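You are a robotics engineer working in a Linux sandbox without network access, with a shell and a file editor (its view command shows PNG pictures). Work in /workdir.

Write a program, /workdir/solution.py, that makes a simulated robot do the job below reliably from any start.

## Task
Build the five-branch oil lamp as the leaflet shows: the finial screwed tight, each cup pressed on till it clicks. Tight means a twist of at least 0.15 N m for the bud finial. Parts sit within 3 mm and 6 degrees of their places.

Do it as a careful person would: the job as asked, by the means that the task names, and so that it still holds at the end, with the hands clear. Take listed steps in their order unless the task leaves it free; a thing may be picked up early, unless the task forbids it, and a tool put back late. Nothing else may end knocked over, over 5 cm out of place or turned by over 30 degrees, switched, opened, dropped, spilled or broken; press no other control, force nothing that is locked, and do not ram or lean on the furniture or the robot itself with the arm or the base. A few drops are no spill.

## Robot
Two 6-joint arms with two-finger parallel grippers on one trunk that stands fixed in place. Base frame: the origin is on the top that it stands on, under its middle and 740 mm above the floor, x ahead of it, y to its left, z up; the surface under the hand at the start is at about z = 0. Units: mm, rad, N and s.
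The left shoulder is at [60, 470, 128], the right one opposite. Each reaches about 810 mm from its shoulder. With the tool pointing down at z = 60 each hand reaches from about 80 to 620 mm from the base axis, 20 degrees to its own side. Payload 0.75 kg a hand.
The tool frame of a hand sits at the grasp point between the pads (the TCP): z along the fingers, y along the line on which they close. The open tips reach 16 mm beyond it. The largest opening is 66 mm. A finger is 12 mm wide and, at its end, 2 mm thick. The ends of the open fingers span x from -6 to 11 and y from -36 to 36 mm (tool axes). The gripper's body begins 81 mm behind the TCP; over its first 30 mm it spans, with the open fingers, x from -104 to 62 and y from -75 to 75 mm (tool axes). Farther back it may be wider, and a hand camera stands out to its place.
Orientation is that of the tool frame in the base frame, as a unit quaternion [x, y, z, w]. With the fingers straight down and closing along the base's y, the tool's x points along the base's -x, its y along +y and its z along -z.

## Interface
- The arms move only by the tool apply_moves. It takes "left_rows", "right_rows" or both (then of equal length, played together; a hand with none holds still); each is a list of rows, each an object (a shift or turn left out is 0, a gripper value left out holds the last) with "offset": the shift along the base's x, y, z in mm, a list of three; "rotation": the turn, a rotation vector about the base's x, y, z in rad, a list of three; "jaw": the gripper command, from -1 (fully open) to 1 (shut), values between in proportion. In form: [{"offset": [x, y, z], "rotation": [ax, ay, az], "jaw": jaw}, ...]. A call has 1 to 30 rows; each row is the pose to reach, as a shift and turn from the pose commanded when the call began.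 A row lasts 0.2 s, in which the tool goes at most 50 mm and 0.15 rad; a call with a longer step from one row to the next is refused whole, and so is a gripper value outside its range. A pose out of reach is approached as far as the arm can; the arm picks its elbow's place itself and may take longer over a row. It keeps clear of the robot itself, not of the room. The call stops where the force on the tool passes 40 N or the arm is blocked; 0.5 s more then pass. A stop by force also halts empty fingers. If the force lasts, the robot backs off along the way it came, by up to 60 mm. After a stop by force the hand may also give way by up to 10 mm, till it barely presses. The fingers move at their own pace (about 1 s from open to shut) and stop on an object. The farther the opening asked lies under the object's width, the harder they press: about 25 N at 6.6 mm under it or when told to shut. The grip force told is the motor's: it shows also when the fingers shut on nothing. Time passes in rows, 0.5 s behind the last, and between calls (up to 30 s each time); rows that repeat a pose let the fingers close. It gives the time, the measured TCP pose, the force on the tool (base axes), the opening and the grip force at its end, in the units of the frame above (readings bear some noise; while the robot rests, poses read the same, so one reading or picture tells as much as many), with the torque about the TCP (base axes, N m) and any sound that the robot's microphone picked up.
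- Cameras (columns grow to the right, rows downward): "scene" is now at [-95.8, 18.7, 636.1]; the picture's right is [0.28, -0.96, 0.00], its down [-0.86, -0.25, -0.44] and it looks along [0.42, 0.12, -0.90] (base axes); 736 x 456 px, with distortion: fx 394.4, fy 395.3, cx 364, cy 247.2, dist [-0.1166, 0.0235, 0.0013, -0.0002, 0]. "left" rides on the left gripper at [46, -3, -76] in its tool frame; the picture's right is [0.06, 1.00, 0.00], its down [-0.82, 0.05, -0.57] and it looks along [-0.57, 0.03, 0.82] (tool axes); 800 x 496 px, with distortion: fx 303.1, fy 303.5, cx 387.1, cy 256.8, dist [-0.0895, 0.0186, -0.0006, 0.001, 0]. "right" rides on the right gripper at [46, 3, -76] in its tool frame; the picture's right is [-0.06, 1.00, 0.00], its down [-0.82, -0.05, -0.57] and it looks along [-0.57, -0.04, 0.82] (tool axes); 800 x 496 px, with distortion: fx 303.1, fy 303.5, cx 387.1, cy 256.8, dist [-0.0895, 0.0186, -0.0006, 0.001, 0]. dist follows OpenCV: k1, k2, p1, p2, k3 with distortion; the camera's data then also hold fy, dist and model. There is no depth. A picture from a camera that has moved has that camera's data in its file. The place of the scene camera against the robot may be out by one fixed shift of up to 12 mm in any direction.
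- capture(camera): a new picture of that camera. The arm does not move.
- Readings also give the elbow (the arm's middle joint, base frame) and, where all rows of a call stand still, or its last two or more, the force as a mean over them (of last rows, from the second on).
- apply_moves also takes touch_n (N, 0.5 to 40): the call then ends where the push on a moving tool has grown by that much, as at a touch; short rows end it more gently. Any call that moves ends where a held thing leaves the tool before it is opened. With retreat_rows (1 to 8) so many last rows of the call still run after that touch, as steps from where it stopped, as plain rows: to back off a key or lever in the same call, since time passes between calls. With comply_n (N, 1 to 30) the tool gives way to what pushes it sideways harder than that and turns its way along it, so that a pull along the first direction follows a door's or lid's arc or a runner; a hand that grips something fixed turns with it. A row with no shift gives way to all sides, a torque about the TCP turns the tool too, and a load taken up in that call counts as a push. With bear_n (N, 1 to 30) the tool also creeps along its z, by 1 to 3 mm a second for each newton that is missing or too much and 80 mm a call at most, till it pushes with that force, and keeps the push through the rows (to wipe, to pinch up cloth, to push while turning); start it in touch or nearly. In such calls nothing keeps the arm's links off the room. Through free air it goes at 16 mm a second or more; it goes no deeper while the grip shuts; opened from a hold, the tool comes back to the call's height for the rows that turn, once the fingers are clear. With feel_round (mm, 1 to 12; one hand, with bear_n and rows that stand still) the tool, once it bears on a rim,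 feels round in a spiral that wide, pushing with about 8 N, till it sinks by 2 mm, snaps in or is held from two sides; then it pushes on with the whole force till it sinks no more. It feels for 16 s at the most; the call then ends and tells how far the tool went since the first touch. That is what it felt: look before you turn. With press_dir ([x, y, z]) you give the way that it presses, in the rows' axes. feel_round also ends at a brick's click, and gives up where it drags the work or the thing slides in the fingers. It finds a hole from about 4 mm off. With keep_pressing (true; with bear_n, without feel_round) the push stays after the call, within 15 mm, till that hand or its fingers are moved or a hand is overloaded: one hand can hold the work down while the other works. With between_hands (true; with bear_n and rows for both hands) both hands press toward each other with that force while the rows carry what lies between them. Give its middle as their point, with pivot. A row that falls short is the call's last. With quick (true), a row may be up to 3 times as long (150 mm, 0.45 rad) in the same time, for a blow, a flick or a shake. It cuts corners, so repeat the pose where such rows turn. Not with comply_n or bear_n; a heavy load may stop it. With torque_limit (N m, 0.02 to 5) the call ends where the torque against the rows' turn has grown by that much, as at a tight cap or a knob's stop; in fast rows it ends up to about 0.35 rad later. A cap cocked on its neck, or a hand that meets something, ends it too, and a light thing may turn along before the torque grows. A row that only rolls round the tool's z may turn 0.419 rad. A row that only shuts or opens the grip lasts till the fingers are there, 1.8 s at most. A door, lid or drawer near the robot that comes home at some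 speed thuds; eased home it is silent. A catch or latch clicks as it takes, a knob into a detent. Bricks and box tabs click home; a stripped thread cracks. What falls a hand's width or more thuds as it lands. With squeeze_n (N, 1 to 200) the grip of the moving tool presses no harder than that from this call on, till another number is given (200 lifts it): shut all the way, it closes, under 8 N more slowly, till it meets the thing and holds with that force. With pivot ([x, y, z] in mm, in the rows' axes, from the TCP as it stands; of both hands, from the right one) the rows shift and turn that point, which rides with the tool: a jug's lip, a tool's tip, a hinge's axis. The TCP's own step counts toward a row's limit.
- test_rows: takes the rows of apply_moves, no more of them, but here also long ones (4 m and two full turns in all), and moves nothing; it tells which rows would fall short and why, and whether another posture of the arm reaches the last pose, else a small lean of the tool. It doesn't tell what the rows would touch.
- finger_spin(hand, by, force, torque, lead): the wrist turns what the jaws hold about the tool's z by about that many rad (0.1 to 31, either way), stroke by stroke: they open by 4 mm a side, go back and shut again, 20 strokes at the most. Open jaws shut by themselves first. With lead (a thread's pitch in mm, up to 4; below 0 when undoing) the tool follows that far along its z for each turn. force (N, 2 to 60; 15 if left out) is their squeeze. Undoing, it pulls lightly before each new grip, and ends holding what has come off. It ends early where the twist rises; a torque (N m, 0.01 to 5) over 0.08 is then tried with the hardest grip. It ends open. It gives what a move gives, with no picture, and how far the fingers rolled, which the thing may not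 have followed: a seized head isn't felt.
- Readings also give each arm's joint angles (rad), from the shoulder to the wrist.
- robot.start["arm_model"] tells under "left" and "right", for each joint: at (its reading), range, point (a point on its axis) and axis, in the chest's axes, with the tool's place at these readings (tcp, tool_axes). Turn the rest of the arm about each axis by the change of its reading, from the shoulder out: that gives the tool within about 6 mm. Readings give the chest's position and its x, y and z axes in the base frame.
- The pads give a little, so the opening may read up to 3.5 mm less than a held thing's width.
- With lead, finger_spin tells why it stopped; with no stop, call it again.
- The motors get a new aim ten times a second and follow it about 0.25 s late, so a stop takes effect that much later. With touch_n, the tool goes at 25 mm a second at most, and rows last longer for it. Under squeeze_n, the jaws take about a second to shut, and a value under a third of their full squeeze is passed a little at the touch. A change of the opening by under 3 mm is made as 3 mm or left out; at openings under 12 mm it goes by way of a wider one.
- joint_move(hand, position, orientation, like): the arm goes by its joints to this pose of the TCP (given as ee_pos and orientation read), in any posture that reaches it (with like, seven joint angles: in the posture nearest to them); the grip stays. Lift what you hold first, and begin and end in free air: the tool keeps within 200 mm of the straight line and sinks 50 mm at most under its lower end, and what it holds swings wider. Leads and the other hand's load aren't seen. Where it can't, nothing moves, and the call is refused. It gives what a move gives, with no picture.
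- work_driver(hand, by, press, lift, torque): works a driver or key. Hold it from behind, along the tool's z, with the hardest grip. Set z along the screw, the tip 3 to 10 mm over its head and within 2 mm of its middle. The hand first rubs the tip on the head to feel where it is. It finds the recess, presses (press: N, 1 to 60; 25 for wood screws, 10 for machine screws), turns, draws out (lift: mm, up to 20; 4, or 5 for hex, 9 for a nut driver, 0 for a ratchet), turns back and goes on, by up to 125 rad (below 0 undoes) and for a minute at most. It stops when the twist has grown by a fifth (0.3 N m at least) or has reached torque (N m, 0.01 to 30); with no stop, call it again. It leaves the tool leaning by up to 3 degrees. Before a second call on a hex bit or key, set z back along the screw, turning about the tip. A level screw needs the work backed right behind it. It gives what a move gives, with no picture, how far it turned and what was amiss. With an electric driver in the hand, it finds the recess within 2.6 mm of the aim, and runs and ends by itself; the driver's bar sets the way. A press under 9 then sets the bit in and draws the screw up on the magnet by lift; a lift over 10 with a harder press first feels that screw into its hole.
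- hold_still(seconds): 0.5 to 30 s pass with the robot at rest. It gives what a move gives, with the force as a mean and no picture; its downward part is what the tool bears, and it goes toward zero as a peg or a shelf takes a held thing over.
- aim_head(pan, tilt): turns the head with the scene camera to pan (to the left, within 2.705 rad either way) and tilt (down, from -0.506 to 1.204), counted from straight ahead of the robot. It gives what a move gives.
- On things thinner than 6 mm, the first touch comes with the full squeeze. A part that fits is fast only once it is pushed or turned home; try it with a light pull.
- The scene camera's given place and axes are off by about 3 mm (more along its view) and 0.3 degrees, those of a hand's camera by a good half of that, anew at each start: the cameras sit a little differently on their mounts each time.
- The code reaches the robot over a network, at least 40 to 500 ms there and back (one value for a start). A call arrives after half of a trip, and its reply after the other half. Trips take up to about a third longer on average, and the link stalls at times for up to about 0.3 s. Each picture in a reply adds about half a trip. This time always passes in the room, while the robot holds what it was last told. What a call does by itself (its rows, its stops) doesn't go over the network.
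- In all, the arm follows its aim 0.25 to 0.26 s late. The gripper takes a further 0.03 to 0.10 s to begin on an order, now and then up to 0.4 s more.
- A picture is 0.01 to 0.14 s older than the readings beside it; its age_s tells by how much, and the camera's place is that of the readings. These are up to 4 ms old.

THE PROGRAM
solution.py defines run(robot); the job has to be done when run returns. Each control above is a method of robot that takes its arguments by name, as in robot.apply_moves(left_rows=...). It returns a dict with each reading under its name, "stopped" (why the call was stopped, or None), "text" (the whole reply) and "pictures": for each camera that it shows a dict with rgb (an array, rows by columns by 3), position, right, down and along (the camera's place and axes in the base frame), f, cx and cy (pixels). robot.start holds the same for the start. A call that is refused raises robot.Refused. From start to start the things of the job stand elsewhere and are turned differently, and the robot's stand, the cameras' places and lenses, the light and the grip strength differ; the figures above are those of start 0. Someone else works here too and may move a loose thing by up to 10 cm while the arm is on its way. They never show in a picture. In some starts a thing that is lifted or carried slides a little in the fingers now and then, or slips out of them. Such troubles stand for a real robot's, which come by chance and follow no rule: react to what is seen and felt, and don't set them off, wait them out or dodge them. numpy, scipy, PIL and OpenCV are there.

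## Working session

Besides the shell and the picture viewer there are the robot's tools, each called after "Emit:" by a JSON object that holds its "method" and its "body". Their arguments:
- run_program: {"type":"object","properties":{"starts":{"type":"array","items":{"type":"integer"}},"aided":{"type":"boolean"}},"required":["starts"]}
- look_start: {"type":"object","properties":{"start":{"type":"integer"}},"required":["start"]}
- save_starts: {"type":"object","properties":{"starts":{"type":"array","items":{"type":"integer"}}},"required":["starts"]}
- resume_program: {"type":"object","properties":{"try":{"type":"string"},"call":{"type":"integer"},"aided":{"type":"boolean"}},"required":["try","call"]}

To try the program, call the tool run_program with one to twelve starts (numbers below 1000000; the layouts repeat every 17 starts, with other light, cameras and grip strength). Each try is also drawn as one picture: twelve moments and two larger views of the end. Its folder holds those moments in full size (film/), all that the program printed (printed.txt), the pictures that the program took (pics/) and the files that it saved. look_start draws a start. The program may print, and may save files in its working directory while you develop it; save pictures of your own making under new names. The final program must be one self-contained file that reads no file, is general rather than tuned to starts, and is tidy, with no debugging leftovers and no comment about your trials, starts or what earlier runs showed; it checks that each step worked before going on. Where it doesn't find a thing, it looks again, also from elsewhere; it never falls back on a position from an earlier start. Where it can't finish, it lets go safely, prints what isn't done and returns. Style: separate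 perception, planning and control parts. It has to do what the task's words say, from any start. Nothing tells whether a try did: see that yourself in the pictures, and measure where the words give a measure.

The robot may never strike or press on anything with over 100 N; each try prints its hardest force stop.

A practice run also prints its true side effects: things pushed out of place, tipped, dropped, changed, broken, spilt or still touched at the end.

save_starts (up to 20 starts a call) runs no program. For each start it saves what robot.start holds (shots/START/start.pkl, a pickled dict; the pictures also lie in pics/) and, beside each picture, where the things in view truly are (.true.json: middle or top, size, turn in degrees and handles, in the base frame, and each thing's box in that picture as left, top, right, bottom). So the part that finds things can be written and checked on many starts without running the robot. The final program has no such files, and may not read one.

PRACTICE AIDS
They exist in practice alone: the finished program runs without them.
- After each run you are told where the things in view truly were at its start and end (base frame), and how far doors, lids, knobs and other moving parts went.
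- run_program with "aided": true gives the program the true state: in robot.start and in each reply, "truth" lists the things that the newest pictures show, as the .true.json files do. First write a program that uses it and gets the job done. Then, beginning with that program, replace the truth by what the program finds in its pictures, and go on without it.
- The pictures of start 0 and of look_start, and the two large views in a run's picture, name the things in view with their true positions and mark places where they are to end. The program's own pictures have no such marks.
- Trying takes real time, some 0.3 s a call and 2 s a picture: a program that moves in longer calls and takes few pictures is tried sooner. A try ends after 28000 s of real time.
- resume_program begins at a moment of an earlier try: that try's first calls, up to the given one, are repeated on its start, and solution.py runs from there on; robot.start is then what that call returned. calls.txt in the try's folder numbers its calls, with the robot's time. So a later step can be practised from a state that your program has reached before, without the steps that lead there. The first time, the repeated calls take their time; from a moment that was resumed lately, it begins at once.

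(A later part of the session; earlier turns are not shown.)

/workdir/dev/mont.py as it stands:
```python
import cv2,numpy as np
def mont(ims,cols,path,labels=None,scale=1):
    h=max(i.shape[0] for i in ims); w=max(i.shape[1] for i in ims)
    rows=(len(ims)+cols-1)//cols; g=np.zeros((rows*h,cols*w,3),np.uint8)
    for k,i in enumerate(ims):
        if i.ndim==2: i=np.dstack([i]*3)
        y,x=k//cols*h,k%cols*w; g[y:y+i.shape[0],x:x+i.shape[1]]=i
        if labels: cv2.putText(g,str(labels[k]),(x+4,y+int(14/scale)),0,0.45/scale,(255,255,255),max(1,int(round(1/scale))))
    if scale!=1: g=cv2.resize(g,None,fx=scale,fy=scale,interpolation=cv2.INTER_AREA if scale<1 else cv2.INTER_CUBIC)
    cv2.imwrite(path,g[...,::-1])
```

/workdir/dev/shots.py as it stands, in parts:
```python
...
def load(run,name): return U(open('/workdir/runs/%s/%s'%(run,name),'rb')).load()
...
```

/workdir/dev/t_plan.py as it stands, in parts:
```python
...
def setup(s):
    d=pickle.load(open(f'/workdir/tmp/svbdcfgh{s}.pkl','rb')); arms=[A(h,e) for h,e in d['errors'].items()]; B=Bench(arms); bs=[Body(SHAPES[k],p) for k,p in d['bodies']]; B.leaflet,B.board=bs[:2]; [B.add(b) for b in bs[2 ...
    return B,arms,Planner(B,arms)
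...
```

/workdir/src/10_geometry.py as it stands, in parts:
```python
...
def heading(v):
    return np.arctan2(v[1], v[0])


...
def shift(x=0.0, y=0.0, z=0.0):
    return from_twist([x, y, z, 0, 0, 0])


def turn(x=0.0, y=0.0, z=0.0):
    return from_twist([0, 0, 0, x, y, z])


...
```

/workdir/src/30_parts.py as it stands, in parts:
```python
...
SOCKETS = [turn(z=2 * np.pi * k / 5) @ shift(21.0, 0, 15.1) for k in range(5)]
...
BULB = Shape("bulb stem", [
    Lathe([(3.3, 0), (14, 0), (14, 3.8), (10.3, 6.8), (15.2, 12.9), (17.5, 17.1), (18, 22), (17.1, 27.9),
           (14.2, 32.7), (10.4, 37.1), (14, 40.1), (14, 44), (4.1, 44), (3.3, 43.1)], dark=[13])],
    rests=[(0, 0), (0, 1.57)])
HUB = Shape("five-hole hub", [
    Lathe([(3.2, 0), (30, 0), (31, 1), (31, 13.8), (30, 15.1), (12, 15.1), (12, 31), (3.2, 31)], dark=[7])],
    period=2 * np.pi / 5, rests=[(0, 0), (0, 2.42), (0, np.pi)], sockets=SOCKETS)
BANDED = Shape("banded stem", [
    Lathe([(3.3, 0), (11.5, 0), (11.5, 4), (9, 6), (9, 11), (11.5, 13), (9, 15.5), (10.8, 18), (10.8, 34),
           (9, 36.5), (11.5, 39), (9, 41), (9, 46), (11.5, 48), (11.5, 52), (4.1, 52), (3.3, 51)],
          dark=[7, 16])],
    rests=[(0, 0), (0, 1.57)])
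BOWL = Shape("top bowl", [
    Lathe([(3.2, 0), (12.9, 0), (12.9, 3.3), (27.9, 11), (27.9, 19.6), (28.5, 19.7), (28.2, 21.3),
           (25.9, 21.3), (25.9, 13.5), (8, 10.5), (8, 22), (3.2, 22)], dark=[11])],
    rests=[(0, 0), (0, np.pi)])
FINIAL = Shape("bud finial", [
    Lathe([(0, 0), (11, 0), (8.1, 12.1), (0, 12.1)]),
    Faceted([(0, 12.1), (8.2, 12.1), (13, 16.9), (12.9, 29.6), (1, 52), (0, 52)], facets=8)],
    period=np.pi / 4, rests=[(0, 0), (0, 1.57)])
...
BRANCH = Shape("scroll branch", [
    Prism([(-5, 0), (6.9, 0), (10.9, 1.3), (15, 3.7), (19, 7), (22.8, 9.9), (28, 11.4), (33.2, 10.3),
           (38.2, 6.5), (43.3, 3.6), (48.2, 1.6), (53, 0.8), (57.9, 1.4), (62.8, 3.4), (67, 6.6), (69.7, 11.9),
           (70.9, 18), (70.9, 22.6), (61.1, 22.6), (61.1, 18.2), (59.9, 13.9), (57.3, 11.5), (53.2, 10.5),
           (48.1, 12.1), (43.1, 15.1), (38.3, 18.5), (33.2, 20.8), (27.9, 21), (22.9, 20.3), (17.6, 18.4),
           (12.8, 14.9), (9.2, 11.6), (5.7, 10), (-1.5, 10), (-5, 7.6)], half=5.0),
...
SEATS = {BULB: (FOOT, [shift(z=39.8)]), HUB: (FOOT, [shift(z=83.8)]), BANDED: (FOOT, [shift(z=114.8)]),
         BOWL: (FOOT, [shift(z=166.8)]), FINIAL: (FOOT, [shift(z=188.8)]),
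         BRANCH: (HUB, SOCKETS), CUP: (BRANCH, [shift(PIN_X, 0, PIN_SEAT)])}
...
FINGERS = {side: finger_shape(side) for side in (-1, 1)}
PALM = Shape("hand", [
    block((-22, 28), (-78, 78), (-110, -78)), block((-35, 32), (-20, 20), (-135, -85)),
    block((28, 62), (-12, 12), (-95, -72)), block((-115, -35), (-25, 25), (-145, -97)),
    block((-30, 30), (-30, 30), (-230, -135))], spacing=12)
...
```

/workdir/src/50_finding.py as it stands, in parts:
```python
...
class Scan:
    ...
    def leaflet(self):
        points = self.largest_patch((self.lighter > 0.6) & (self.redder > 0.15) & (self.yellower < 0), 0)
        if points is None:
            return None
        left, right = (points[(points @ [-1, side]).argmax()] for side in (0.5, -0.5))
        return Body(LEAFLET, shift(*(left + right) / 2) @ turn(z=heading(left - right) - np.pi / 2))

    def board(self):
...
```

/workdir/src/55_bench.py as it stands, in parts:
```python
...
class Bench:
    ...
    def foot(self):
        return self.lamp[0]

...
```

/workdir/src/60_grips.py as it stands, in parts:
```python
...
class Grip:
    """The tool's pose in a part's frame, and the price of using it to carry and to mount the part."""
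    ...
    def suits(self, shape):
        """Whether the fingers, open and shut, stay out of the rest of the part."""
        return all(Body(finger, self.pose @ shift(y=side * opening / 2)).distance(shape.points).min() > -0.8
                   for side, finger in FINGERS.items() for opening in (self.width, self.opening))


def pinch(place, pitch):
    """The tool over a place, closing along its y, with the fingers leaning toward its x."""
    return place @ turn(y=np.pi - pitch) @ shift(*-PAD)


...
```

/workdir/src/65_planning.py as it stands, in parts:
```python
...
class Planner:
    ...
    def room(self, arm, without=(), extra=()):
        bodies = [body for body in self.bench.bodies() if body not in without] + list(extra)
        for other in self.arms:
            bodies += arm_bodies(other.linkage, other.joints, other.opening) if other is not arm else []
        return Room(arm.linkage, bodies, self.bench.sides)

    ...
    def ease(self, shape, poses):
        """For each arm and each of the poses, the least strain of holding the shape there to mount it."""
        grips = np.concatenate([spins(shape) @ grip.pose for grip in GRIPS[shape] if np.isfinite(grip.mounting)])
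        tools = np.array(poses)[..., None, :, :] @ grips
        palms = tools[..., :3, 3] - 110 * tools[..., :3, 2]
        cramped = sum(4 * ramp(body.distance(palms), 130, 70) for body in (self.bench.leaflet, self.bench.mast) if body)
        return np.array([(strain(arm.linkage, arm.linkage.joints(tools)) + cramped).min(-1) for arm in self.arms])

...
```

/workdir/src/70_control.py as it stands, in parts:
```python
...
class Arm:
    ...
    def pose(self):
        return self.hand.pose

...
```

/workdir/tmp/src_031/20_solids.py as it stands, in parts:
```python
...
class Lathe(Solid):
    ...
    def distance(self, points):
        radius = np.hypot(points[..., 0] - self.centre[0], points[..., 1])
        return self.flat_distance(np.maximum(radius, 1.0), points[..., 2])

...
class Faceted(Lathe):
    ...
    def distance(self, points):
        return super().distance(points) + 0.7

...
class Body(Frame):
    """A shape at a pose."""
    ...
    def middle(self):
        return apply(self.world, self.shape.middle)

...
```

```bash
cd /workdir; cat src/80_porter.py src/85_fitter.py src/90_job.py
```

```text
# ======================================================================================
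# Control, part 3: carrying parts
# ======================================================================================


class Porter(Scout):
    def close_in(self, move):
        """Brings the hand to a part, looking at the part on the way."""
        arm, part, grip = move.arm, move.part, move.grip
        part.pose = part.pose @ move.spin
        self.park(other for other in self.arms if other is not arm)
        self.travel(arm, arm.linkage.joints(part.world @ grip.pose @ shift(z=-grip.approach)), grip.opening)
        views, self.bench.witnesses = [], []
        for way in (0.3 * grip.approach, 0):
            views.append(arm.look())
            if not (self.bench.locate_lamp(views, part) if part.parent else self.bench.locate(part, views)):
                self.bench.lose(part, views[-1])
                raise Setback(f"the {part.shape.name} is not where it was")
            arm.glide(shift(z=1) @ part.world @ grip.pose @ shift(z=-way), 4 + way / 2)
        arm.trim(part.world @ grip.pose)

    def grasp(self, move):
        move.arm.grip(0)
        if abs(move.arm.opening - move.grip.width + 1) > 3.5:
            move.arm.grip(move.grip.opening)
            raise Setback(f"the fingers did not get hold of the {move.part.shape.name}")

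    def pick(self, move):
        arm, part, grip = move.arm, move.part, move.grip
        self.close_in(move)
        self.grasp(move)
        pads = shift(*PAD)  # they square the part up, but for what lies in their own plane
        left = to_twist(inverse(arm.pose @ pads) @ part.world @ grip.pose @ pads) * [1, 0, 1, 0, 1, 0]
        part.attach(arm.hand, arm.pose @ pads @ from_twist(left) @ inverse(grip.pose @ pads))
        self.bench.loose.remove(part)
        arm.held = part
        arm.glide(shift(z=50) @ arm.pose, 10)
        self.check_hold(arm)

    def check_hold(self, arm, view=None):
        if not self.bench.locate_held(arm.held, view or arm.look()):
            raise Setback(f"the {arm.held.shape.name} does not show in the hand as it should")

    def carry(self, arm, station):
        """Brings what the arm holds into the free air at a station."""
        self.travel(arm, arm.linkage.joints(shift(*station.lead) @ station.pose @ inverse(arm.held.pose)))

    def sink(self, arm, tip, mouth, depth, sideways=0.7, force=7.0):
        """Lowers the tip of what is held in small steps to so far under the mouth; False if it meets something."""
        for _ in range(30):
            point = apply(arm.held.world, tip)
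            miss, height = (mouth - point)[:2], (point - mouth)[2]
            if height < -depth:
                return True
            if height > 2:
                arm.retare()
            if arm.pressure > force:
                return False
            steering = height > -1.5
            down = np.clip(abs(height) / 2, 1.2, 3) * (not steering or norm(miss) < sideways + 0.4 * max(height, 0))
            arm.nudge([*(0.7 * miss * steering), -max(down, 0.3)], point)
        return False

    def release(self, arm, opening, way=APPROACH):
        """Opens the fingers; what they held must have been given its new place."""
        arm.held = None
        arm.grip(opening)
        self.withdraw(arm, way)

    def set_down(self, arm, station, opening):
        part, middle = arm.held, apply(station.pose, arm.held.shape.middle)
        self.carry(arm, station)
        if self.bench.locate_held(part, arm.look()):
            arm.glide(shift(z=6) @ station.pose @ inverse(part.pose), 8)
        self.sink(arm, part.shape.middle, middle, 0.3, sideways=4, force=5)
        part.attach(None, shift(*(part.middle - middle)[:2]) @ station.pose)
        self.bench.loose.append(part)
        self.release(arm, opening)
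        self.bench.locate(part, [arm.look()])

    def put_away(self, arm):
        station = self.planner.place_for_load(arm)
        if station is None:
            raise Setback(f"there is no place to set the {arm.held.shape.name} down")
        self.set_down(arm, station, min(arm.opening + 20, OPEN))

    def slide_foot(self, move):
        arm, foot = move.arm, move.part
        self.close_in(move)
        self.grasp(move)
        step = (move.station.pose - foot.world)[:2, 3]
        goal, begin = shift(*step) @ arm.pose, arm.pose
        for _ in range(int(norm(step) / 2) + 2):
            left = difference(goal, arm.pose)[:2]
            if left @ unit(step) < 2:
                break
            arm.push([*(unit(left) * min(norm(left), 8)), 0])
        arm.glide(arm.pose)
        foot.pose = shift(*difference(arm.pose, begin)[:2]) @ foot.pose
        self.release(arm, move.grip.opening)
        if not self.bench.locate(foot, [arm.look()]):
            raise Setback("the foot did not come along")

    def retreat(self):
        """After a setback, brings each hand into free air: up with what it carries, else open and back."""
        for arm in self.arms:
            if arm.held and not arm.parked:
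                arm.grip(0)
                x, y, z = (arm.held.world - self.bench.foot.world)[:3, 3]
                arm.glide(shift(z=max(35, (ROD_TOP + 25 - z) * (np.hypot(x, y) < 8))) @ arm.pose, 8)
            elif not arm.parked:
                if arm.squeezing:
                    arm.grip(min(arm.opening + 18, OPEN))
                self.withdraw(arm)
# ======================================================================================
# Control, part 4: mounting parts and fastening them
# ======================================================================================


class Fitter(Porter):
    STROKE = 2.36  # the wrist rolls this far to either side
    # The finial is tight once the twist, which reads about 0.04 N m high, averages this over so many readings.
    TIGHT = ((0.3, 1), (0.24, 3), (0.2, 8))
    HARDEST_PRESS = 32.0
    MOST_STALLS, MOST_SWIVEL = 8, 0.1  # a tenon is set anew after so many idle steps, or such a turn in the fingers

    def gauge(self, arm, station):
        """Measures the seat from three places side by side, and then what is held."""
        room, middle, views = self.planner.room(arm), shift(*station.lead) @ station.pose @ inverse(arm.held.pose), []
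        for side in (1, -1):
            across = side * middle[:3, 1]
            arm.glide(shift(*across * room.free_way(middle, across, 40, arm.opening, arm.held, margin=8)) @ middle)
            views.append(arm.look())
            views[-1].screens += arm.load_bodies()
        arm.glide(middle)
        views.append(arm.look())
        self.check_hold(arm, views[-1])
        views[-1].screens += arm.load_bodies()
        bearer = station.seat.parent
        if not self.bench.locate_lamp(views, bearer):
            self.bench.lose(bearer, views[-1])
            raise Setback("the lamp is not where it was")
        if bearer.shape is BRANCH and not self.bench.confirm(bearer, views):
            raise Setback("a branch has left its socket")

    def poise(self, arm, pose):
        """Holds the part in a pose; one that is round keeps its turn about its axis."""
        if arm.held.shape is not BRANCH:
            pose = pose @ turn(z=heading((inverse(pose) @ arm.held.world)[:3, 0]))
        arm.glide(pose @ inverse(arm.held.pose), 6)

    def check_room(self, move):
        arm = move.arm
        if not self.planner.room(arm).allows(move.station.pose @ inverse(arm.held.pose), move.grip.opening, margin=0):
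            raise Setback(f"the {arm.held.shape.name} has slid too far in the fingers")

    def enter(self, arm, mouth, depth):
        """Sets the hole in the held part's underside over a peg whose top is at the mouth (a pose)."""
        ahead = unit(arm.pose[:3, 0] * [1, 1, 0])
        for along, across in ((0, 0), (1.3, 0), (-1.3, 0), (0, 1.3), (0, -1.3), (2.6, 0), (-2.6, 0)):
            self.poise(arm, mouth @ shift(z=10))
            self.check_hold(arm)
            if self.sink(arm, np.zeros(3), mouth[:3, 3] + along * ahead + across * np.cross(UP, ahead), depth):
                self.check_hold(arm)
                if (mouth - arm.held.world)[2, 3] > depth - 1:
                    return
        raise Setback(f"the {arm.held.shape.name} does not go on")

    def leave(self, move, height=0.0):
        """Lets go of the part on its seat."""
        part, seat = move.part, move.station.seat
        part.attach(seat, seat.world @ from_twist([0, 0, height, 0, 0, heading((inverse(seat.world) @ part.world)[:, 0])]))
        self.bench.mount(part)
        self.release(move.arm, move.grip.opening, FASTENING.get(part.shape, [move.grip])[0].approach)

    def inspect(self, move):
        views = [move.arm.look()]
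        if not (self.bench.locate_lamp(views, move.part) & self.bench.confirm(move.part, views)):
            raise Setback(f"the {move.part.shape.name} does not sit in its place")

    def stack(self, move):
        """Threads a part onto the rod and leads it down as far as the hand can go."""
        arm, part, seat = move.arm, move.part, move.station.seat
        self.enter(arm, self.bench.foot.world @ shift(z=ROD_TOP), 4)
        height = (part.world - seat.world)[2, 3]
        lowest = max(height - self.planner.room(arm).free_way(arm.pose, -UP, height, move.grip.opening, margin=2), 3)
        for stride in (8, 14, 22, 32, 42, 50):
            height = max(height - stride, lowest)
            self.poise(arm, seat.world @ shift(z=height))
            if height <= lowest:
                break
        self.leave(move)
        self.inspect(move)

    def start_thread(self, move):
        arm, top = move.arm, self.bench.foot.world @ shift(z=ROD_TOP)
        self.enter(arm, top, 3)
        self.sink(arm, np.zeros(3), top[:3, 3], 8)
        self.stroke(arm, [])
        self.leave(move, height=5)

    def stroke(self, arm, twists):
        """Rolls the wrist to the end of its way, noting the twists; tells whether the finial came tight."""
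        while arm.joints[5] < self.STROKE - 0.06:
            arm.roll(min(0.12 if twists and twists[-1] > 0.1 else 0.4, self.STROKE + 0.04 - arm.joints[5]))
            twists.append(abs(arm.torque[2]))
            if any(sum(twists[-count:]) > count * limit for limit, count in self.TIGHT):
                return True
        return False

    def screw(self, move):
        arm, finial, twists = move.arm, move.part, []
        for _ in range(13):
            arm.roll(-FINIAL.period * round((arm.joints[5] + self.STROKE) / FINIAL.period))
            arm.trim(shift(*(finial.world @ move.grip.pose - arm.pose)[:3, 3]) @ arm.pose, 0.7, 2)
            self.grasp(move)
            tight = self.stroke(arm, twists)
            height = 0 if tight else max(finial.pose[2, 3] - 0.7, 0)
            finial.pose = shift(z=height) @ turn(z=heading((inverse(finial.parent.world) @ arm.pose @ inverse(move.grip.pose))[:, 0]))
            arm.grip(move.grip.opening)
            if tight:
                return True
        return False

    def feed(self, arm, seat):
        """Leads the tenon down its socket, with a look before each step; tells whether it came home.

        Once it is in the socket's mouth it is not steered any more, only stirred where it sticks.
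        """
        branch, hold, deepest, stalls = arm.held, arm.held.pose, -np.inf, 0
        while stalls <= self.MOST_STALLS and norm(difference(branch.pose, hold)[3:]) < self.MOST_SWIVEL:
            self.bench.track(branch, arm.look())
            tip = apply(branch.world, -TENON_LENGTH * UP)
            *miss, depth = seat.world[:3, 3] - tip
            stalls, deepest = (0, depth) if depth > deepest + 0.4 else (stalls + 1, deepest)
            if depth > TENON_LENGTH - min(0.7 + 0.5 * stalls, 1.8):
                return True
            if depth < -1.5 and not stalls:
                arm.retare()
            if depth < 0.8:
                sideways = 0.7 * np.array(miss)
                down = np.clip(-depth / 2, 1, 3) * (norm(miss) < 0.9 + 0.4 * max(-depth, 0))
            else:
                sideways, down = (0, 0), np.clip(min(depth / 2, TENON_LENGTH - depth), 1, 2.5)
            spare_force = np.clip(2 + abs(depth), 3, 8) - arm.pressure
            stir = min(1.2 + 0.3 * stalls, 3) if stalls and depth > -1 else 0
            arm.nudge([*sideways, -np.clip(spare_force / 2, -0.5, down)], tip, stir)
        return False

    def plug(self, move):
        """The push turns the branch's far end down in the fingers, so it is held a little high."""
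        arm, seat = move.arm, move.station.seat
        for _ in range(3):
            self.poise(arm, seat.world @ from_twist([0, 0, TENON_LENGTH + 8, 0, -0.025, 0]))
            if self.feed(arm, seat):
                self.leave(move)
                return self.inspect(move)
            arm.glide(shift(z=TENON_LENGTH + 9 + (seat.world - move.part.world)[2, 3]) @ arm.pose, 6)
            self.check_hold(arm)
            self.check_room(move)
        raise Setback("the tenon does not go in")

    def set_cup(self, move):
        arm, top = move.arm, move.station.seat.world @ shift(z=PIN_TOP - PIN_SEAT)
        self.enter(arm, top, 3)
        self.leave(move, height=1)

    def press(self, move):
        """Pushes a cup home with the tips of the shut fingers on its floor; tells whether it clicked."""
        arm = move.arm
        for _ in range(24):
            if arm.clicked or arm.force[2] > self.HARDEST_PRESS:
                break
            arm.push(-2.0 * UP)
        return arm.clicked

    def fasten(self, move):
        part = move.part
        self.bench.unfastened[part] += 1
        self.close_in(move)
        if self.screw(move) if part.shape is FINIAL else self.press(move):
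            del self.bench.unfastened[part]
        self.withdraw(move.arm)
        if part.shape is CUP:
            self.inspect(move)

    def perform(self, move):
        """Picks a part up and sets it down or mounts it."""
        arm, shape, station = move.arm, move.part.shape, move.station
        self.pick(move)
        if station.seat is None:
            return self.set_down(arm, station, move.grip.opening)
        if shape is FINIAL:
            roll = arm.linkage.joints(station.pose @ move.grip.pose)[5]
            station = station._replace(pose=station.pose @ turn(z=roll + self.STROKE))
        for hand in self.arms:
            hand.clicked = False
        self.carry(arm, station)
        self.gauge(arm, station)
        self.check_room(move)
        {FINIAL: self.start_thread, BRANCH: self.plug, CUP: self.set_cup}.get(shape, self.stack)(move)
# ======================================================================================
# The job
# ======================================================================================


class Job:
    """Builds the lamp in the leaflet's order; every step begins with a fresh look at how things stand."""

    PATIENCE = 16  # steps in a row that may leave the lamp as it was
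    MOST_SLIDES, MOST_FASTENINGS = 3, 4

    def __init__(self, robot):
        self.fitter = Fitter(robot)
        self.bench, self.planner = self.fitter.bench, self.fitter.planner
        self.setbacks = (Setback, robot.Refused)
        self.upset = self.finished = False
        self.slides = 0

    def attempt(self, action):
        try:
            if self.upset:
                self.fitter.retreat()
            self.upset = False
            action()
        except self.setbacks as setback:
            print(f"Setback: {setback}")
            self.upset = True
        return not self.upset

    def make(self, skill, move):
        """Carries a move out; a way to hold the part that fails comes dearer the next time."""
        try:
            skill(move)
        except Setback:
            self.planner.grudges[move.arm, move.grip] += 0.5
            raise

    def empty_hands(self):
        for arm in self.fitter.arms:
            if arm.held:
                self.fitter.take_stock()
                self.fitter.put_away(arm)
        self.fitter.take_stock()

    def step(self):
        bench = self.bench
        if not self.fitter.surveyed:
            self.fitter.survey()
        self.empty_hands()
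        shape = FOOT if bench.lamp_lost else bench.next_shape()
        if shape is FOOT or not self.fasten():
            if shape is None:
                self.finished = self.fitter.check_lamp()
            elif not bench.lying(shape):
                self.fitter.search(shape)
            elif not self.arrange(shape):
                self.mount(shape)
                self.fasten()

    def fasten(self):
        """Screws tight or presses home what is only set on so far; tells whether there was such a part."""
        for part, tries in self.bench.unfastened.items():
            if tries < self.MOST_FASTENINGS and (move := self.planner.reach(part, FASTENING[part.shape])):
                self.make(self.fitter.fasten, move)
                return True
        return False

    def arrange(self, shape):
        """Brings the bare foot within easy reach, and parts out from under the branches to come."""
        bench, planner, moves = self.bench, self.planner, ()
        if shape is BULB and self.slides < self.MOST_SLIDES:
            step, blocking = planner.best_stand()
            track = [Body(FOOT, shift(*share * step) @ bench.foot.world) for share in (0.5, 1)]
            moves = (planner.move_aside(part, track) for part in blocking)
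            if step.any() and not blocking and (move := planner.reach(bench.foot, GRIPS[FOOT], step)):
                self.slides += 1
                self.make(self.fitter.slide_foot, move)
                return True
        elif shape is BRANCH:
            moves = map(planner.move_aside, filter(planner.is_shut_in, bench.loose))
        if move := next(filter(None, moves), None):
            self.make(self.fitter.perform, move)
        return bool(move)

    def mount(self, shape):
        """Brings a part of that shape one move nearer to its seat, or else clears the room round one."""
        bench, planner = self.bench, self.planner
        parts = sorted(bench.lying(shape), key=lambda part: norm(part.middle - bench.foot.middle))
        neighbours = [body for body in bench.loose if any(0 < norm(body.middle - part.middle) < 100 for part in parts)]
        move = next(filter(None, chain(map(planner.next_move, parts), map(planner.move_aside, neighbours))), None)
        if not move:
            raise Setback(f"there is no way to bring a {shape.name} to its place")
        self.make(self.fitter.perform, move)

    def work(self):
        built = idle = 0
        while not self.finished and idle < self.PATIENCE:
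            self.attempt(self.step)
            idle += 1
            if len(self.bench.lamp) > built:
                built, idle = len(self.bench.lamp), 0
                self.planner.grudges.clear()
        for _ in range(3):
            if self.finished or self.attempt(self.empty_hands):
                break

    def report(self):
        undone = [f"{shape.name} not mounted" for shape in self.bench.kit_without(self.bench.lamp)]
        undone += [f"{part.shape.name} not {'tight' if part.shape is FINIAL else 'heard to click'}"
                   for part in self.bench.unfastened]
        print("Not done: " + ", ".join(undone) if undone else "The lamp is built.")


def run(robot):
    job = Job(robot)
    job.work()
    job.report()
```

```bash
cd /workdir/dev; cat ed.py; cat t_plan.py; cat par.sh; cat shots.py; cat ov.sh; cat tr.sh; ls ../runs | tail -20; du -sh ../runs; df -h /workdir | tail -1
```

```text
def edit(p,*pairs):
    p='/workdir/'+p; s=open(p).read()
    for a,b in zip(pairs[::2],pairs[1::2]):
        assert s.count(a)==1,(s.count(a),a); s=s.replace(a,b)
    open(p,'w').write(s)
def method(p,name,new):
    """replace def name(...) (top level or method) by new text"""
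    import re
    p='/workdir/'+p; L=open(p).read().split('\n')
    idx=[i for i,l in enumerate(L) if re.match(r'\s*def %s\('%name,l)]; assert len(idx)==1,(name,idx)
    i=idx[0]; ind=len(L[i])-len(L[i].lstrip()); j=i+1
    while j<len(L) and (not L[j].strip() or len(L[j])-len(L[j].lstrip())>ind): j+=1
    while not L[j-1].strip(): j-=1
    new=new.strip('\n')
    L[i:j+(0 if new else 1)]=new.split('\n') if new else []; open(p,'w').write('\n'.join(L))
from data import *
cv2.setNumThreads(1)
SHAPES=[FOOT,BULB,HUB,BANDED,BOWL,FINIAL,CUP,BRANCH,BOARD,LEAFLET,MAST,ARM_BASE]
class A:
    def __init__(s,h,e): s.name=h; s.linkage=Linkage(SHOULDERS[h],errors=e); s.parking=s.joints=s.linkage.posture(0,250,290); s.opening=66; s.held=None
def setup(s):
    d=pickle.load(open(f'/workdir/tmp/svbdcfgh{s}.pkl','rb')); arms=[A(h,e) for h,e in d['errors'].items()]; B=Bench(arms); bs=[Body(SHAPES[k],p) for k,p in d['bodies']]; B.leaflet,B.board=bs[:2]; [B.add(b) for b in bs[2:]]
    return B,arms,Planner(B,arms)
class F:
    surveyed=True
    def __init__(s,n): s.bench,s.arms,s.planner=setup(n); s.out=[]
    def go(s,a,q,o):
        r=s.planner.room(a)
        if r.route(a.joints,q,o,a.held) is None: s.out.append('X(%.0f %.0f %.2f)'%(r.clearance(a.joints,o,a.held),r.clearance(q,o,a.held),a.linkage.leeway(q))+str(a.joints)+str(q))
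        a.joints=q; a.opening=o
    def take_stock(s):
        for a in s.arms:
            if a.joints is not a.parking: s.go(a,a.parking,a.opening)
    def retreat(s): pass
    def check_lamp(s): return True
    def near(s,m):
        for o in s.arms:
            if o is not m.arm and o.joints is not o.parking: s.go(o,o.parking,o.opening)
        T=m.part.world@m.spin@m.grip.pose; s.go(m.arm,m.arm.linkage.joints(T@shift(z=-m.grip.approach)),m.grip.opening); return T
    def back(s,m,U): a=m.arm; a.opening=m.grip.opening; a.joints=a.linkage.joints(U@shift(z=-s.planner.room(a,[m.part]).free_way(U,-U[:3,2],70,a.opening,margin=-2)))
    def fasten(s,m): s.back(m,s.near(m)); del s.bench.unfastened[m.part]; s.out[-1]+='+%s%.1f'%(m.arm.name[0],np.pi-lean(m.grip.pose))
    def slide_foot(s,m): s.near(m); s.out.append('slide%s'%(m.station.pose-m.part.pose)[:2,3]); m.part.pose=m.station.pose; s.back(m,m.station.pose@m.grip.pose)
    def perform(s,m):
        a=m.arm; B=s.bench; T=s.near(m); B.loose.remove(m.part); a.held=Body(m.part.shape,inverse(m.grip.pose)); a.joints=a.linkage.joints(shift(z=50)@T)
        U=m.station.pose@m.grip.pose; s.go(a,a.linkage.joints(shift(*m.station.lead)@U),m.grip.width); a.held=None; m.part.pose=m.station.pose.copy()
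        st=strain(a.linkage,a.linkage.joints(U)); ti=s.planner.room(a).tightness(m.part.shape,m.grip,m.station)
        if m.station.seat: m.part.pose[:3,3]=m.station.seat.world[:3,3]; m.part.attach(m.station.seat); B.mount(m.part)
        else: B.loose.append(m.part)
        s.back(m,U); g=m.grip.pose
        s.out.append('FBHDOfCS'[SHAPES.index(m.part.shape)]+('' if m.station.seat else '~')+a.name[0]+('%.0f'%apply(g,PAD)[0] if m.part.shape is BRANCH else '')+('!%.1f,%.1f'%(st,ti) if m.station.seat and st+ti>1.2 else ''))
def job(n):
    j=Job.__new__(Job); j.fitter=F(n); j.bench,j.planner=j.fitter.bench,j.fitter.planner; j.setbacks=(); j.upset=j.finished=False; j.slides=0; return j
if __name__=='__main__':
  for s in map(int,sys.argv[1:]):
    t0=time.process_time(); j=job(s)
    try: j.work()
    except Setback as e: j.fitter.out.append('FAIL')
    print(s-17,j.bench.foot.middle[:2].round(),' '.join(j.fitter.out),'UNF' if j.bench.unfastened else '','t%.0f'%(time.process_time()-t0))
#!/bin/bash
export OMP_NUM_THREADS=1 OPENBLAS_NUM_THREADS=1; cd /workdir/dev
timeout 280 python -u $1 17 18 19 20 21 22 23 24 25 > ../tmp/o1.txt 2>&1 &
timeout 280 python -u $1 26 27 28 29 30 31 32 33 > ../tmp/o2.txt 2>&1; wait; cat ../tmp/o1.txt ../tmp/o2.txt
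from core import *
cv2.setNumThreads(1)
class U(pickle.Unpickler):
    def persistent_load(s,k): return None if k=="robot" else globals()[k.replace("Worker","Fitter")]
def load(run,name): return U(open('/workdir/runs/%s/%s'%(run,name),'rb')).load()
def mkview(run,sh):
    tag,n,meta,world,screens,bodies=sh
    v=View(dict(meta,rgb=cv2.imread('/workdir/runs/%s/v%d.png'%(run,n))[...,::-1]),world); v.screens=[Body(*s) for s in screens]; v.n=n
    return v,[Body(*b) for b in bodies]
def show(run,ns,size=330,which=-1,pad=40):
    ims=[]
    for n in ns:
        sh=[s for s in load(run,'shots.pkl') if s[1]==n][-1]; v,bs=mkview(run,sh); f=Fit([v],bs,[]); f.draw(); [o.match(1.0) for o in f.outlines]
        im=zoom(v,f.outlines,bs[which].points,size,pad); cv2.putText(im,str(n),(4,16),0,.5,(255,255,255)); ims.append(im)
    return ims
def save(ims,cols=4,p='/workdir/tmp/m.png'):
    ims=ims+[0*ims[0]]*(-len(ims)%cols); cv2.imwrite(p,np.vstack([np.hstack(ims[i:i+cols]) for i in range(0,len(ims),cols)])[...,::-1])
if __name__=='__main__': ims=show(sys.argv[1],list(map(int,sys.argv[2:]))); save(ims,min(4,len(ims)))
def scene(run,k=-1,head=np.eye(4)):
    p=sorted(glob.glob('/workdir/runs/%s/pics/*scene.json'%run))[k]; d=json.load(open(p)); d['rgb']=np.ascontiguousarray(cv2.imread(p[:-4]+'png')[...,::-1])
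    return View(d,head@camera_pose(d))
#!/bin/bash
# overview of a run
/workdir/dev/tr.sh $1 ${2:-0} ${3:-9999} | grep 'perform\|slide_foot\|SETBACK\|STOP\|heard\|review\|False.*\[\|search\|put_away\|Error' | sed 's/ q \[.*//; s/ t[0-9]* / /; s/\. / /g; s/\.\]/]/g; s/scroll \|wick \| stem\|five-hole \|top \|bud //g; s/perform //' | cut -c1-150
#!/bin/bash
# tr.sh run from-call to-call [grep -v pattern]
awk -v a=$2 -v b=$3 '{ if (match($0,/#[0-9]+/)) n=substr($0,RSTART+1,RLENGTH-1)+0; if (n>=a && n<=b) print }' /workdir/runs/$1/trace.txt | grep -v "${4:-^$}" | sed 's/  */ /g; s/\[ /[/g; s/ \]/]/g' | cut -c1-170
031_start15
031_start5
031_start6
031_start8
032_start10
033_start10
034_start10
035_start10
036_start0
036_start13
036_start16
036_start5
036_start6
036_start8
037_start6
038_start6
039_start6
040_start6
041_start6
042_start6
5.0G	../runs
/dev/vda        252G  6.5G   75G   8% /
```

```bash
cd /workdir/dev; for s in 0 5 6 8 13 16; do tail -1 ../runs/036_start$s/printed.txt; done; cat core.py | head -30; cat data.py | head -20; cat > t_map.py <<'E'
from t_plan import *
B,arms,P=setup(17)
rooms=[P.room(a,B.loose+B.lamp) for a in arms]
print(B.leaflet.pose[:3,3],B.board.pose[:3,3])
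ys=range(-300,301,50)
print('    ',*['%5d'%y for y in ys])
for x in range(140,401,20):
    row=[]
    for y in ys:
        stand=shift(x,y); so=(stand @ SEATS[HUB][1][0] @ P.HUB_TURNS)[:, None] @ SOCKETS
        p=P.ease(BRANCH, so @ shift(*P.BRANCH_LEAD)).min(0)
        row.append('%5.1f'%p.max())
    print('%4d'%x,*row)
for s in range(17,34):
    B,arms,P=setup(s); print(s-17,B.foot.middle[:2].round(),'board',B.board.middle[:2].round(),'leaf',B.leaflet.pose[:2,3].round())
E
python t_map.py
```

```text
calls 744 real 1914 cpu 87 lamp 10
calls 1446 real 3677 cpu 129 lamp 9
calls 1197 real 3188 cpu 101 lamp 16
calls 717 real 1839 cpu 78 lamp 6
calls 1738 real 4082 cpu 170 lamp 16
calls 2949 real 7351 cpu 222 lamp 16
import glob,os,pickle,sys,time,json
sys.path.insert(0,'/workdir/dev')
for f in sorted(glob.glob('/workdir/src/*.py')): exec(compile(open(f).read(),f,'exec'))
from mont import mont
np.set_printoptions(precision=2,suppress=True,linewidth=170)
def overlay(view,outlines,k=2,box=None,flip=True):
    im=cv2.resize(view.rgb,None,fx=k,fy=k,interpolation=cv2.INTER_CUBIC)
    for o in outlines:
        if o.view is not view: continue
        ok=(abs(o.misses())<1)&(o.trust>0.08) if o.targets is not None else np.ones(len(o.points),bool)
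        for u,g,kind in zip(o.pixels(),ok,o.kinds):
            cv2.circle(im,tuple(np.int32(((u+.5)*k-.5)*16)),18,[(0,255,255),(0,0,255),(0,255,0)][kind] if g else (255,0,0),-1,cv2.LINE_AA,4)
    if box is not None:
        x0,y0,x1,y1=np.int32(np.maximum(box,0)*k); im=im[y0:y1,x0:x1]
    return im[::-1,::-1] if flip else im
def zoom(view,outlines,pts,size=400,pad=12,flip=True):
    u=view.project(pts); u=np.clip(u,0,view.size); c=(u.min(0)+u.max(0))/2; r=(u.max(0)-u.min(0)).max()/2+pad
    k=size/(2*r); im=cv2.warpAffine(view.rgb,np.array([[k,0,size/2-k*c[0]],[0,k,size/2-k*c[1]]]),(size,size),flags=cv2.INTER_CUBIC)
    for o in outlines:
        if o.view is not view: continue
        ok=(abs(o.misses())<1)&(o.trust>0.08) if o.targets is not None else np.ones(len(o.points),bool)
        for p,g,kind in zip(o.pixels(),ok,o.kinds):
            cv2.circle(im,tuple(np.int32(((p-c)*k+size/2)*16)),16,[(0,255,255),(0,0,255),(0,255,0)][kind] if g else (255,0,0),-1,cv2.LINE_AA,4)
    return np.ascontiguousarray(im[::-1,::-1]) if flip else im
from core import *
def load(s): return pickle.load(open(glob.glob(f'/workdir/runs/02[56]_start{s}/rec.pkl')[0],'rb'))
SH={x.name:x for x in (FOOT,BULB,HUB,BANDED,BOWL,FINIAL,CUP,BRANCH)}
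def truths(R):
    T={}
    for r in R[::-1]:
        for t in r['truth']: T[(t['name'],*np.round(np.array(t['centre'][:2])/1))]=t
    out=[]
    for t in T.values():
        if not any(norm(np.subtract(t['centre'],u['centre']))<5 for u in out): out.append(t)
    return out
def tbody(t):
    S=SH[t['name']]
    if S is BRANCH:
        if t['tilt']!=15: return None
        return Body(S,shift(*t['centre'])@turn(z=np.radians(t['yaw']))@turn(y=np.radians(15))@shift(-36,0,-10.15))
    return Body(S,shift(*t['centre'][:2],0)@turn(z=np.radians(t['yaw'])))
LK={h:Linkage(SHOULDERS[h]) for h in SHOULDERS}
def hview(r,pose=None):
    v=View(r['pic'],camera_pose(r['pic']))
[489.74  66.72   0.  ] [314.91 301.07   0.  ]
      -300  -250  -200  -150  -100   -50     0    50   100   150   200   250   300
 140   inf   inf   inf   inf   4.2   4.2   4.2   4.3   4.2   4.2   inf   inf   inf
 160   inf   inf   inf   4.1   4.2   4.2   4.2   4.3   4.2   4.2   inf   inf   inf
 180   inf   inf   inf   4.1   4.2   4.2   4.3   4.3   4.2   4.2   inf   inf   inf
 200   inf   inf   inf   3.1   3.5   3.5   3.5   3.5   3.5   3.2   inf   inf   inf
 220   inf   inf   inf   2.1   2.2   inf   inf   inf   2.2   2.1   inf   inf   inf
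 240   inf   inf   inf   1.2   inf   inf   inf   inf   inf   1.0   inf   inf   inf
 260   inf   inf   1.6   1.8   inf   inf   inf   inf   inf   1.5   1.7   inf   inf
 280   inf   inf   1.3   inf   inf   inf   inf   inf   inf   inf   1.4   inf   inf
 300   inf   inf   1.0   inf   inf   inf   inf   inf   inf   inf   1.0   inf   inf
 320   inf   1.5   1.8   inf   inf   inf   inf   inf   inf   inf   1.3   1.6   inf
 340   1.8   1.0   inf   inf   inf   inf   inf   inf   inf   inf   inf   1.2   inf
 360   1.3   1.7   inf   inf   inf   inf   inf   inf   inf   inf   inf   1.2   1.5
 380   1.2   inf   inf   inf   inf   inf   inf   inf   inf   inf   inf   2.2   1.0
 400   inf   inf   inf   inf   inf   inf   inf   inf   inf   inf   inf   inf   2.3
0 [290. -33.] board [315. 301.] leaf [490.  67.]
1 [382.  67.] board [361. 455.] leaf [550. 285.]
2 [ 368. -167.] board [307. 313.] leaf [498. -32.]
3 [141. 153.] board [361. 255.] leaf [ 548. -109.]
4 [362. -61.] board [332. 192.] leaf [ 580. -112.]
5 [327. -74.] board [367. 254.] leaf [556. -50.]
6 [200. -16.] board [376. 304.] leaf [589. -43.]
7 [ 170. -135.] board [360. 306.] leaf [567.  16.]
8 [222.  68.] board [364. 292.] leaf [563.  20.]
9 [ 193. -145.] board [311. 154.] leaf [ 518. -139.]
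10 [329. 123.] board [365. 457.] leaf [556. 273.]
11 [ 360. -101.] board [360. 203.] leaf [576. -86.]
12 [323.  92.] board [356. 358.] leaf [559.  20.]
13 [304. 101.] board [266. 434.] leaf [520. 119.]
14 [454. -90.] board [363. 256.] leaf [554. -42.]
15 [286.  -9.] board [357. 202.] leaf [564. -83.]
16 [315. -10.] board [346. 305.] leaf [511.  83.]
```

```bash
cd /workdir/dev; ls ../runs/036_start0 | grep -v '^v\|state' ; ./tr.sh 036_start0 0 9999 | grep -n 'roll\|fasten\|start_thread' | awk '{print $2,$3,$4,$5,$6}' | tr '\n' ';' | sed 's/ Tz//g; s/.roll //g' | cut -c1-2500; ls ../runs/036_start0/pics | head -5
```

```text
calls.txt
film
film.png
pics
printed.txt
rec.pkl
shots.pkl
solution.py
trace.txt
start_thread #268 t615  ;#292 0.4 0.09;#293 0.4 0.04;#294 0.4 0.04;#295 0.4 0.09;#296 0.4 0.04;#297 0.4 0.04;#298 0.4 0.08;#299 0.4 -0.02;#300 0.4 -0.01;#301 0.4 0.01;#302 0.4 0.06;#303 0.36394786707104165 0.05;fasten #305 t683 right bud;#316 -2.356194490192345 0.01;#324 0.4 0.07;#325 0.4 0.07;#326 0.4 0.05;#327 0.4 0.02;#328 0.4 0.04;#329 0.4 0.07;#330 0.4 0.05;#331 0.4 0.09;#332 0.4 0.03;#333 0.4 0.06;#334 0.4 0.11;#335 0.12 0.07;#336 0.22297657271175586 0.08;#339 -4.71238898038469 -0.02;#342 0.4 0.06;#343 0.4 0.02;#344 0.4 0.03;#345 0.4 0.00;#346 0.4 0.04;#347 0.4 0.03;#348 0.4 0.03;#349 0.4 0.05;#350 0.4 0.04;#351 0.4 0.10;#352 0.4 0.06;#353 0.31295570766745184 0.10;#356 -4.71238898038469 -0.01;#364 0.4 0.02;#365 0.4 0.04;#366 0.4 0.02;#367 0.4 0.06;#368 0.4 0.04;#369 0.4 0.05;#370 0.4 0.07;#371 0.4 0.06;#372 0.4 0.02;#373 0.4 0.08;#374 0.4 0.09;#375 0.314979395947101 0.06;#378 -4.71238898038469 -0.04;#384 0.4 0.12;#385 0.12 0.07;#386 0.4 0.06;#387 0.4 0.07;#388 0.4 0.10;#389 0.4 0.02;#390 0.4 0.05;#391 0.4 -0.01;#392 0.4 0.05;#393 0.4 0.05;#394 0.4 0.02;#395 0.4 0.09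;#396 0.19489218219752003 0.11;#399 -4.71238898038469 -0.03;#405 0.12 0.07;#406 0.4 0.05;#407 0.4 0.02;#408 0.4 0.06;#409 0.4 0.05;#410 0.4 0.04;#411 0.4 0.05;#412 0.4 0.06;#413 0.4 0.10;#414 0.4 0.06;#415 0.4 0.04;#416 0.4 0.05;#417 0.18862917487060615 0.06;#420 -4.71238898038469 -0.02;#424 0.4 0.09;#425 0.4 0.00;#426 0.4 0.04;#427 0.4 0.06;#428 0.4 0.00;#429 0.4 0.01;#430 0.4 0.03;#431 0.4 0.04;#432 0.4 0.06;#433 0.4 0.03;#434 0.4 0.14;#435 0.12 0.12;#436 0.12 0.11;#439 -4.71238898038469 -0.07;#447 0.12 0.07;#448 0.4 0.06;#449 0.4 0.06;#450 0.4 0.09;#451 0.4 0.01;#452 0.4 0.03;#453 0.4 0.06;#454 0.4 0.02;#455 0.4 0.02;#456 0.4 -0.01;#457 0.4 0.04;#458 0.4 0.06;#459 0.26053199279122197 0.10;#462 -4.71238898038469 -0.05;#470 0.4 0.18;#471 0.12 0.23;#472 0.12 0.21;#473 0.12 0.24;#474 0.12 0.29;perform #479 t1162 right scroll;perform #505 t1239 left scroll;confirm sbranch v555 True;perform #558 t1381 left scroll;confirm sbranch v605 True;perform #609 t1525 left scroll;perform #631 t1578 right scroll;confirm sbranch v675 True;perform #678 t1711 right scroll;confirm sbranch v725 True;!! SETBACK there is no;!! SETBACK there is no;!! SETBACK there is no;!! SETBACK there is no;!! SETBACK there is no;!! SETBACK there is no;!! SETBACK there is no;!! SETBACK there is no;!! SETBACK there is no;!! SETBACK there is no;!! SETBACK there is no;!! SETBACK there is no;!! SETBACK there is no;!! SETBACK there
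000_left.json
000_left.png
000_right.json
000_right.png
000_scene.json
```

```bash
cd /workdir/dev; cat > t_yaw.py <<'E'
from shots import *
for run in sys.argv[1:]:
    out=[]; last=None
    for tag,n,meta,world,screens,bodies in load(run,'shots.pkl'):
        if tag!='locate_lamp': continue
        h=[w for s,w in bodies if s is HUB]
        if not h or len(bodies)>8: continue
        y=round(np.degrees(heading(h[0][:,0]))%72)
        if (len(bodies),y)!=last: out.append('%d:%d'%(len(bodies),y))
        last=(len(bodies),y)
    print(run,' '.join(out))
E
python t_yaw.py 036_start{0,5,6,8,13,16} 031_start{5,6,8,15} 2>&1 | cut -c1-250; cat ../runs/036_start0/printed.txt | tail -3; head -3 ../runs/036_start0/calls.txt | cut -c1-200
```

```text
036_start0 3:27 4:27 5:27 6:27 7:24 8:24
036_start5 3:52 4:52 5:52 6:52 6:51 7:51 8:52 8:51
036_start6 3:38 4:38 5:38 6:38 6:48 6:36 7:36 8:36
036_start8 3:71 4:71 5:71 6:71 6:51 7:52 6:50
036_start13 3:68 4:68 5:68 6:68 6:67 7:67 8:67
036_start16 3:9 4:9 4:10 5:9 6:9 6:62 7:62 7:63 8:63 8:62
031_start5 3:57 3:56 4:56 5:56 6:54 6:49
031_start6 3:34 4:34 5:34 6:35 6:34 7:34 8:34
031_start8 
031_start15 
Setback: there is no way to bring a scroll branch to its place
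Not done: scroll branch not mounted, wick cup not mounted, wick cup not mounted, wick cup not mounted, wick cup not mounted, wick cup not mounted
calls 744 real 1914 cpu 87 lamp 10
1 1.7 s apply_moves
2 5.3 s apply_moves
3 6.8 s apply_moves
```

```bash
cd /workdir/dev; cat clr.py; cat > clr2.py <<'E'
from core import *
lamp=[Body(S,SEATS[S][1][0]) for S in (BULB,HUB,BANDED,BOWL,FINIAL)]
cloud=np.concatenate([b.points for b in lamp]); so=SEATS[HUB][1][0]@SOCKETS[0]
for facing, flip in ((1, np.eye(4)), (-1, turn(z=np.pi))):
  for x,z in ((22, 14.5), (28, 16), (34, 15),(40,11.6),(44,9.2)):
    row=[]
    for o in (0,.1,.2,.25,.3,.4,.5,.6):
        g=Grip(pinch(shift(x,0,z)@flip,-facing*o),10,play=18)
        c=[]
        for up,op in ((0,28),(23,10)):
            T=shift(z=up)@so@g.pose
            c.append(min([Body(PALM,T).distance(cloud).min()-5]+[Body(s,T@shift(y=k*op/2)).distance(cloud).min() for k,s in FINGERS.items()]))
        row.append('%.2f:%3.0f%s'%(o,min(c),' ' if g.suits(BRANCH) else 'x'))
    print('io'[int(g.pose[0,0]>0)],x,*row)
E
python clr2.py; ./tr.sh 036_start5 0 9999 | grep -A25 'slide_foot' | grep push | cut -c1-120 | head
```

```text
from core import *
foot=Body(FOOT,np.eye(4)); lamp=[foot]+[Body(s,SEATS[s][1][0]) for s in (BULB,HUB,BANDED,BOWL,FINIAL)]; seat=lamp[2].world@SOCKETS[0]
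P=np.concatenate([b.points for b in lamp])
def gap(tool,op): return min([Body(PALM,tool).distance(P).min()-5]+[Body(s,tool@shift(y=k*op/2)).distance(P).min() for k,s in FINGERS.items()])
for facing,flip in ((1,np.eye(4)),(-1,turn(z=np.pi))):
  for x,z in ((9,6.5),(16,10.8),(22,14.5),(28,16),(34,15)):
    row=[]
    for o in (.4,.5,.6,.7,.8,.9):
        g=Grip(pinch(shift(x,0,z)@flip,-facing*o),10,play=18)
        row.append('%.1f:%s%3.0f %3.0f %3.0f'%(o,' ' if g.suits(BRANCH) else 'X',gap(seat@g.pose,28),gap(seat@shift(z=21)@g.pose,10),gap(seat@shift(1.5,0,8)@turn(y=-.09)@shift(z=13)@g.pose,10)))
    print('io'[int(g.pose[0,0]>0)],x,' | '.join(row))
i 22 0.00:-15  0.10:-15  0.20:-15  0.25:-11  0.30: -6  0.40:  1  0.50:  8  0.60: 13 
i 28 0.00:-16  0.10:-16  0.20:-10  0.25: -5  0.30: -1  0.40:  5  0.50: 12  0.60: 18 
i 34 0.00:-16  0.10:-13  0.20: -5  0.25: -1  0.30:  3  0.40: 10  0.50: 17  0.60: 20x
i 40 0.00:-15  0.10: -7  0.20:  1  0.25:  6  0.30:  9  0.40: 17x 0.50: 22x 0.60: 21x
i 44 0.00:-12  0.10: -4  0.20:  4x 0.25:  8x 0.30: 11x 0.40: 17x 0.50: 24x 0.60: 24x
o 22 0.00:-16  0.10:-21  0.20:-15  0.25:-11  0.30: -7  0.40:  1  0.50: 10  0.60: 13 
o 28 0.00:-19  0.10:-18  0.20:-12  0.25: -8  0.30: -4  0.40:  5  0.50: 15  0.60: 18 
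o 34 0.00:-24  0.10:-19  0.20:-12  0.25: -8  0.30: -3  0.40:  6  0.50: 17  0.60: 20x
o 40 0.00:-28  0.10:-22  0.20:-14  0.25: -9  0.30: -5  0.40:  5x 0.50: 16x 0.60: 21x
o 44 0.00:-28  0.10:-24  0.20:-15x 0.25:-11x 0.30: -6x 0.40:  5x 0.50: 16x 0.60: 24x
```

```bash
cd /workdir/dev; for r in ../runs/03[016]_start*; do echo $r; grep -A28 'slide_foot' $r/trace.txt | grep 'push\|slide_foot' | sed 's/  */ /g' | cut -c1-130 | head -7; done 2>/dev/null | head -50
```

```text
../runs/030_start10
../runs/031_start0
../runs/031_start10
../runs/031_start15
 slide_foot #35 t127 left lamp foot at [286. -6. 100.] grip [ 0. 0. 38.] lean 0.80i -> table [246. -26. 0.] q [-0.98 0.77 1.2 -0.6
 .push #42 [-7.23 -3.42 0. ] at [294.04 -3.55 46.6 ] F [13.8 -3.9 10.4] p4.4 ex [-8. -2.7 -4.9]
 .push #43 [-7.24 -3.39 0. ] at [293.98 -3.64 46.78] F [16.2 -2.6 10.2] p4.2 ex [-14.9 -6.4 -3.7]
 .push #44 [-7.25 -3.38 0. ] at [288.16 -9.24 46.78] F [17.6 -4.6 10.5] p4.5 ex [-16.4 -4.1 -5.1]
 .push #45 [-7.45 -2.9 0. ] at [280.75 -13.12 46.78] F [18.4 -7.4 9.4] p3.4 ex [-16.4 -3.3 -5.8]
 .push #46 [-7.54 -2.68 0. ] at [273.46 -16.99 47.19] F [17.3 -6.4 9.1] p3.1 ex [-16.6 -2.2 -6.7]
 .push #47 [-7.66 -2.3 0. ] at [266.07 -20.02 47.25] F [16.9 -5.8 10. ] p4.0 ex [-16.6 -1.9 -5.5]
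../runs/031_start5
../runs/031_start6
../runs/031_start8
../runs/036_start0
../runs/036_start13
../runs/036_start16
 slide_foot #39 t158 right lamp foot at [315. -8. 100.] grip [ 0. 0. 38.] lean 0.80i -> table [255. 72. 0.] q [ 0.98 0.78 1.19 0.8
 .push #47 [-4.78 6.42 0. ] at [318.69 -12.07 47.44] F [ 0.4 -11.5 10.3] p8.3 ex [-5.8 5.3 -2.2]
 .push #48 [-4.78 6.41 0. ] at [315.52 -5.98 48.27] F [ -0.4 -13.9 7.5] p5.5 ex [-8.3 4.7 -4.2]
 .push #49 [-4.86 6.36 0. ] at [311.24 0.45 48.48] F [ -4. -17.4 7.6] p5.6 ex [-9.2 4.3 -4.9]
 .push #50 [-4.9 6.33 0. ] at [307.08 7.22 49.2 ] F [ -1.6 -14.7 6.9] p4.9 ex [-9.1 4.8 -4.4]
 .push #51 [-4.96 6.27 0. ] at [302.3 13.94 49.62] F [ -4.9 -18. 8. ] p6.0 ex [-10. 3.5 -6. ]
 .push #52 [-5. 6.24 0. ] at [297.88 20.39 50.54] F [ -4.3 -18. 7.6] p5.6 ex [-10.5 3.5 -6.8]
../runs/036_start5
../runs/036_start6
../runs/036_start8
```

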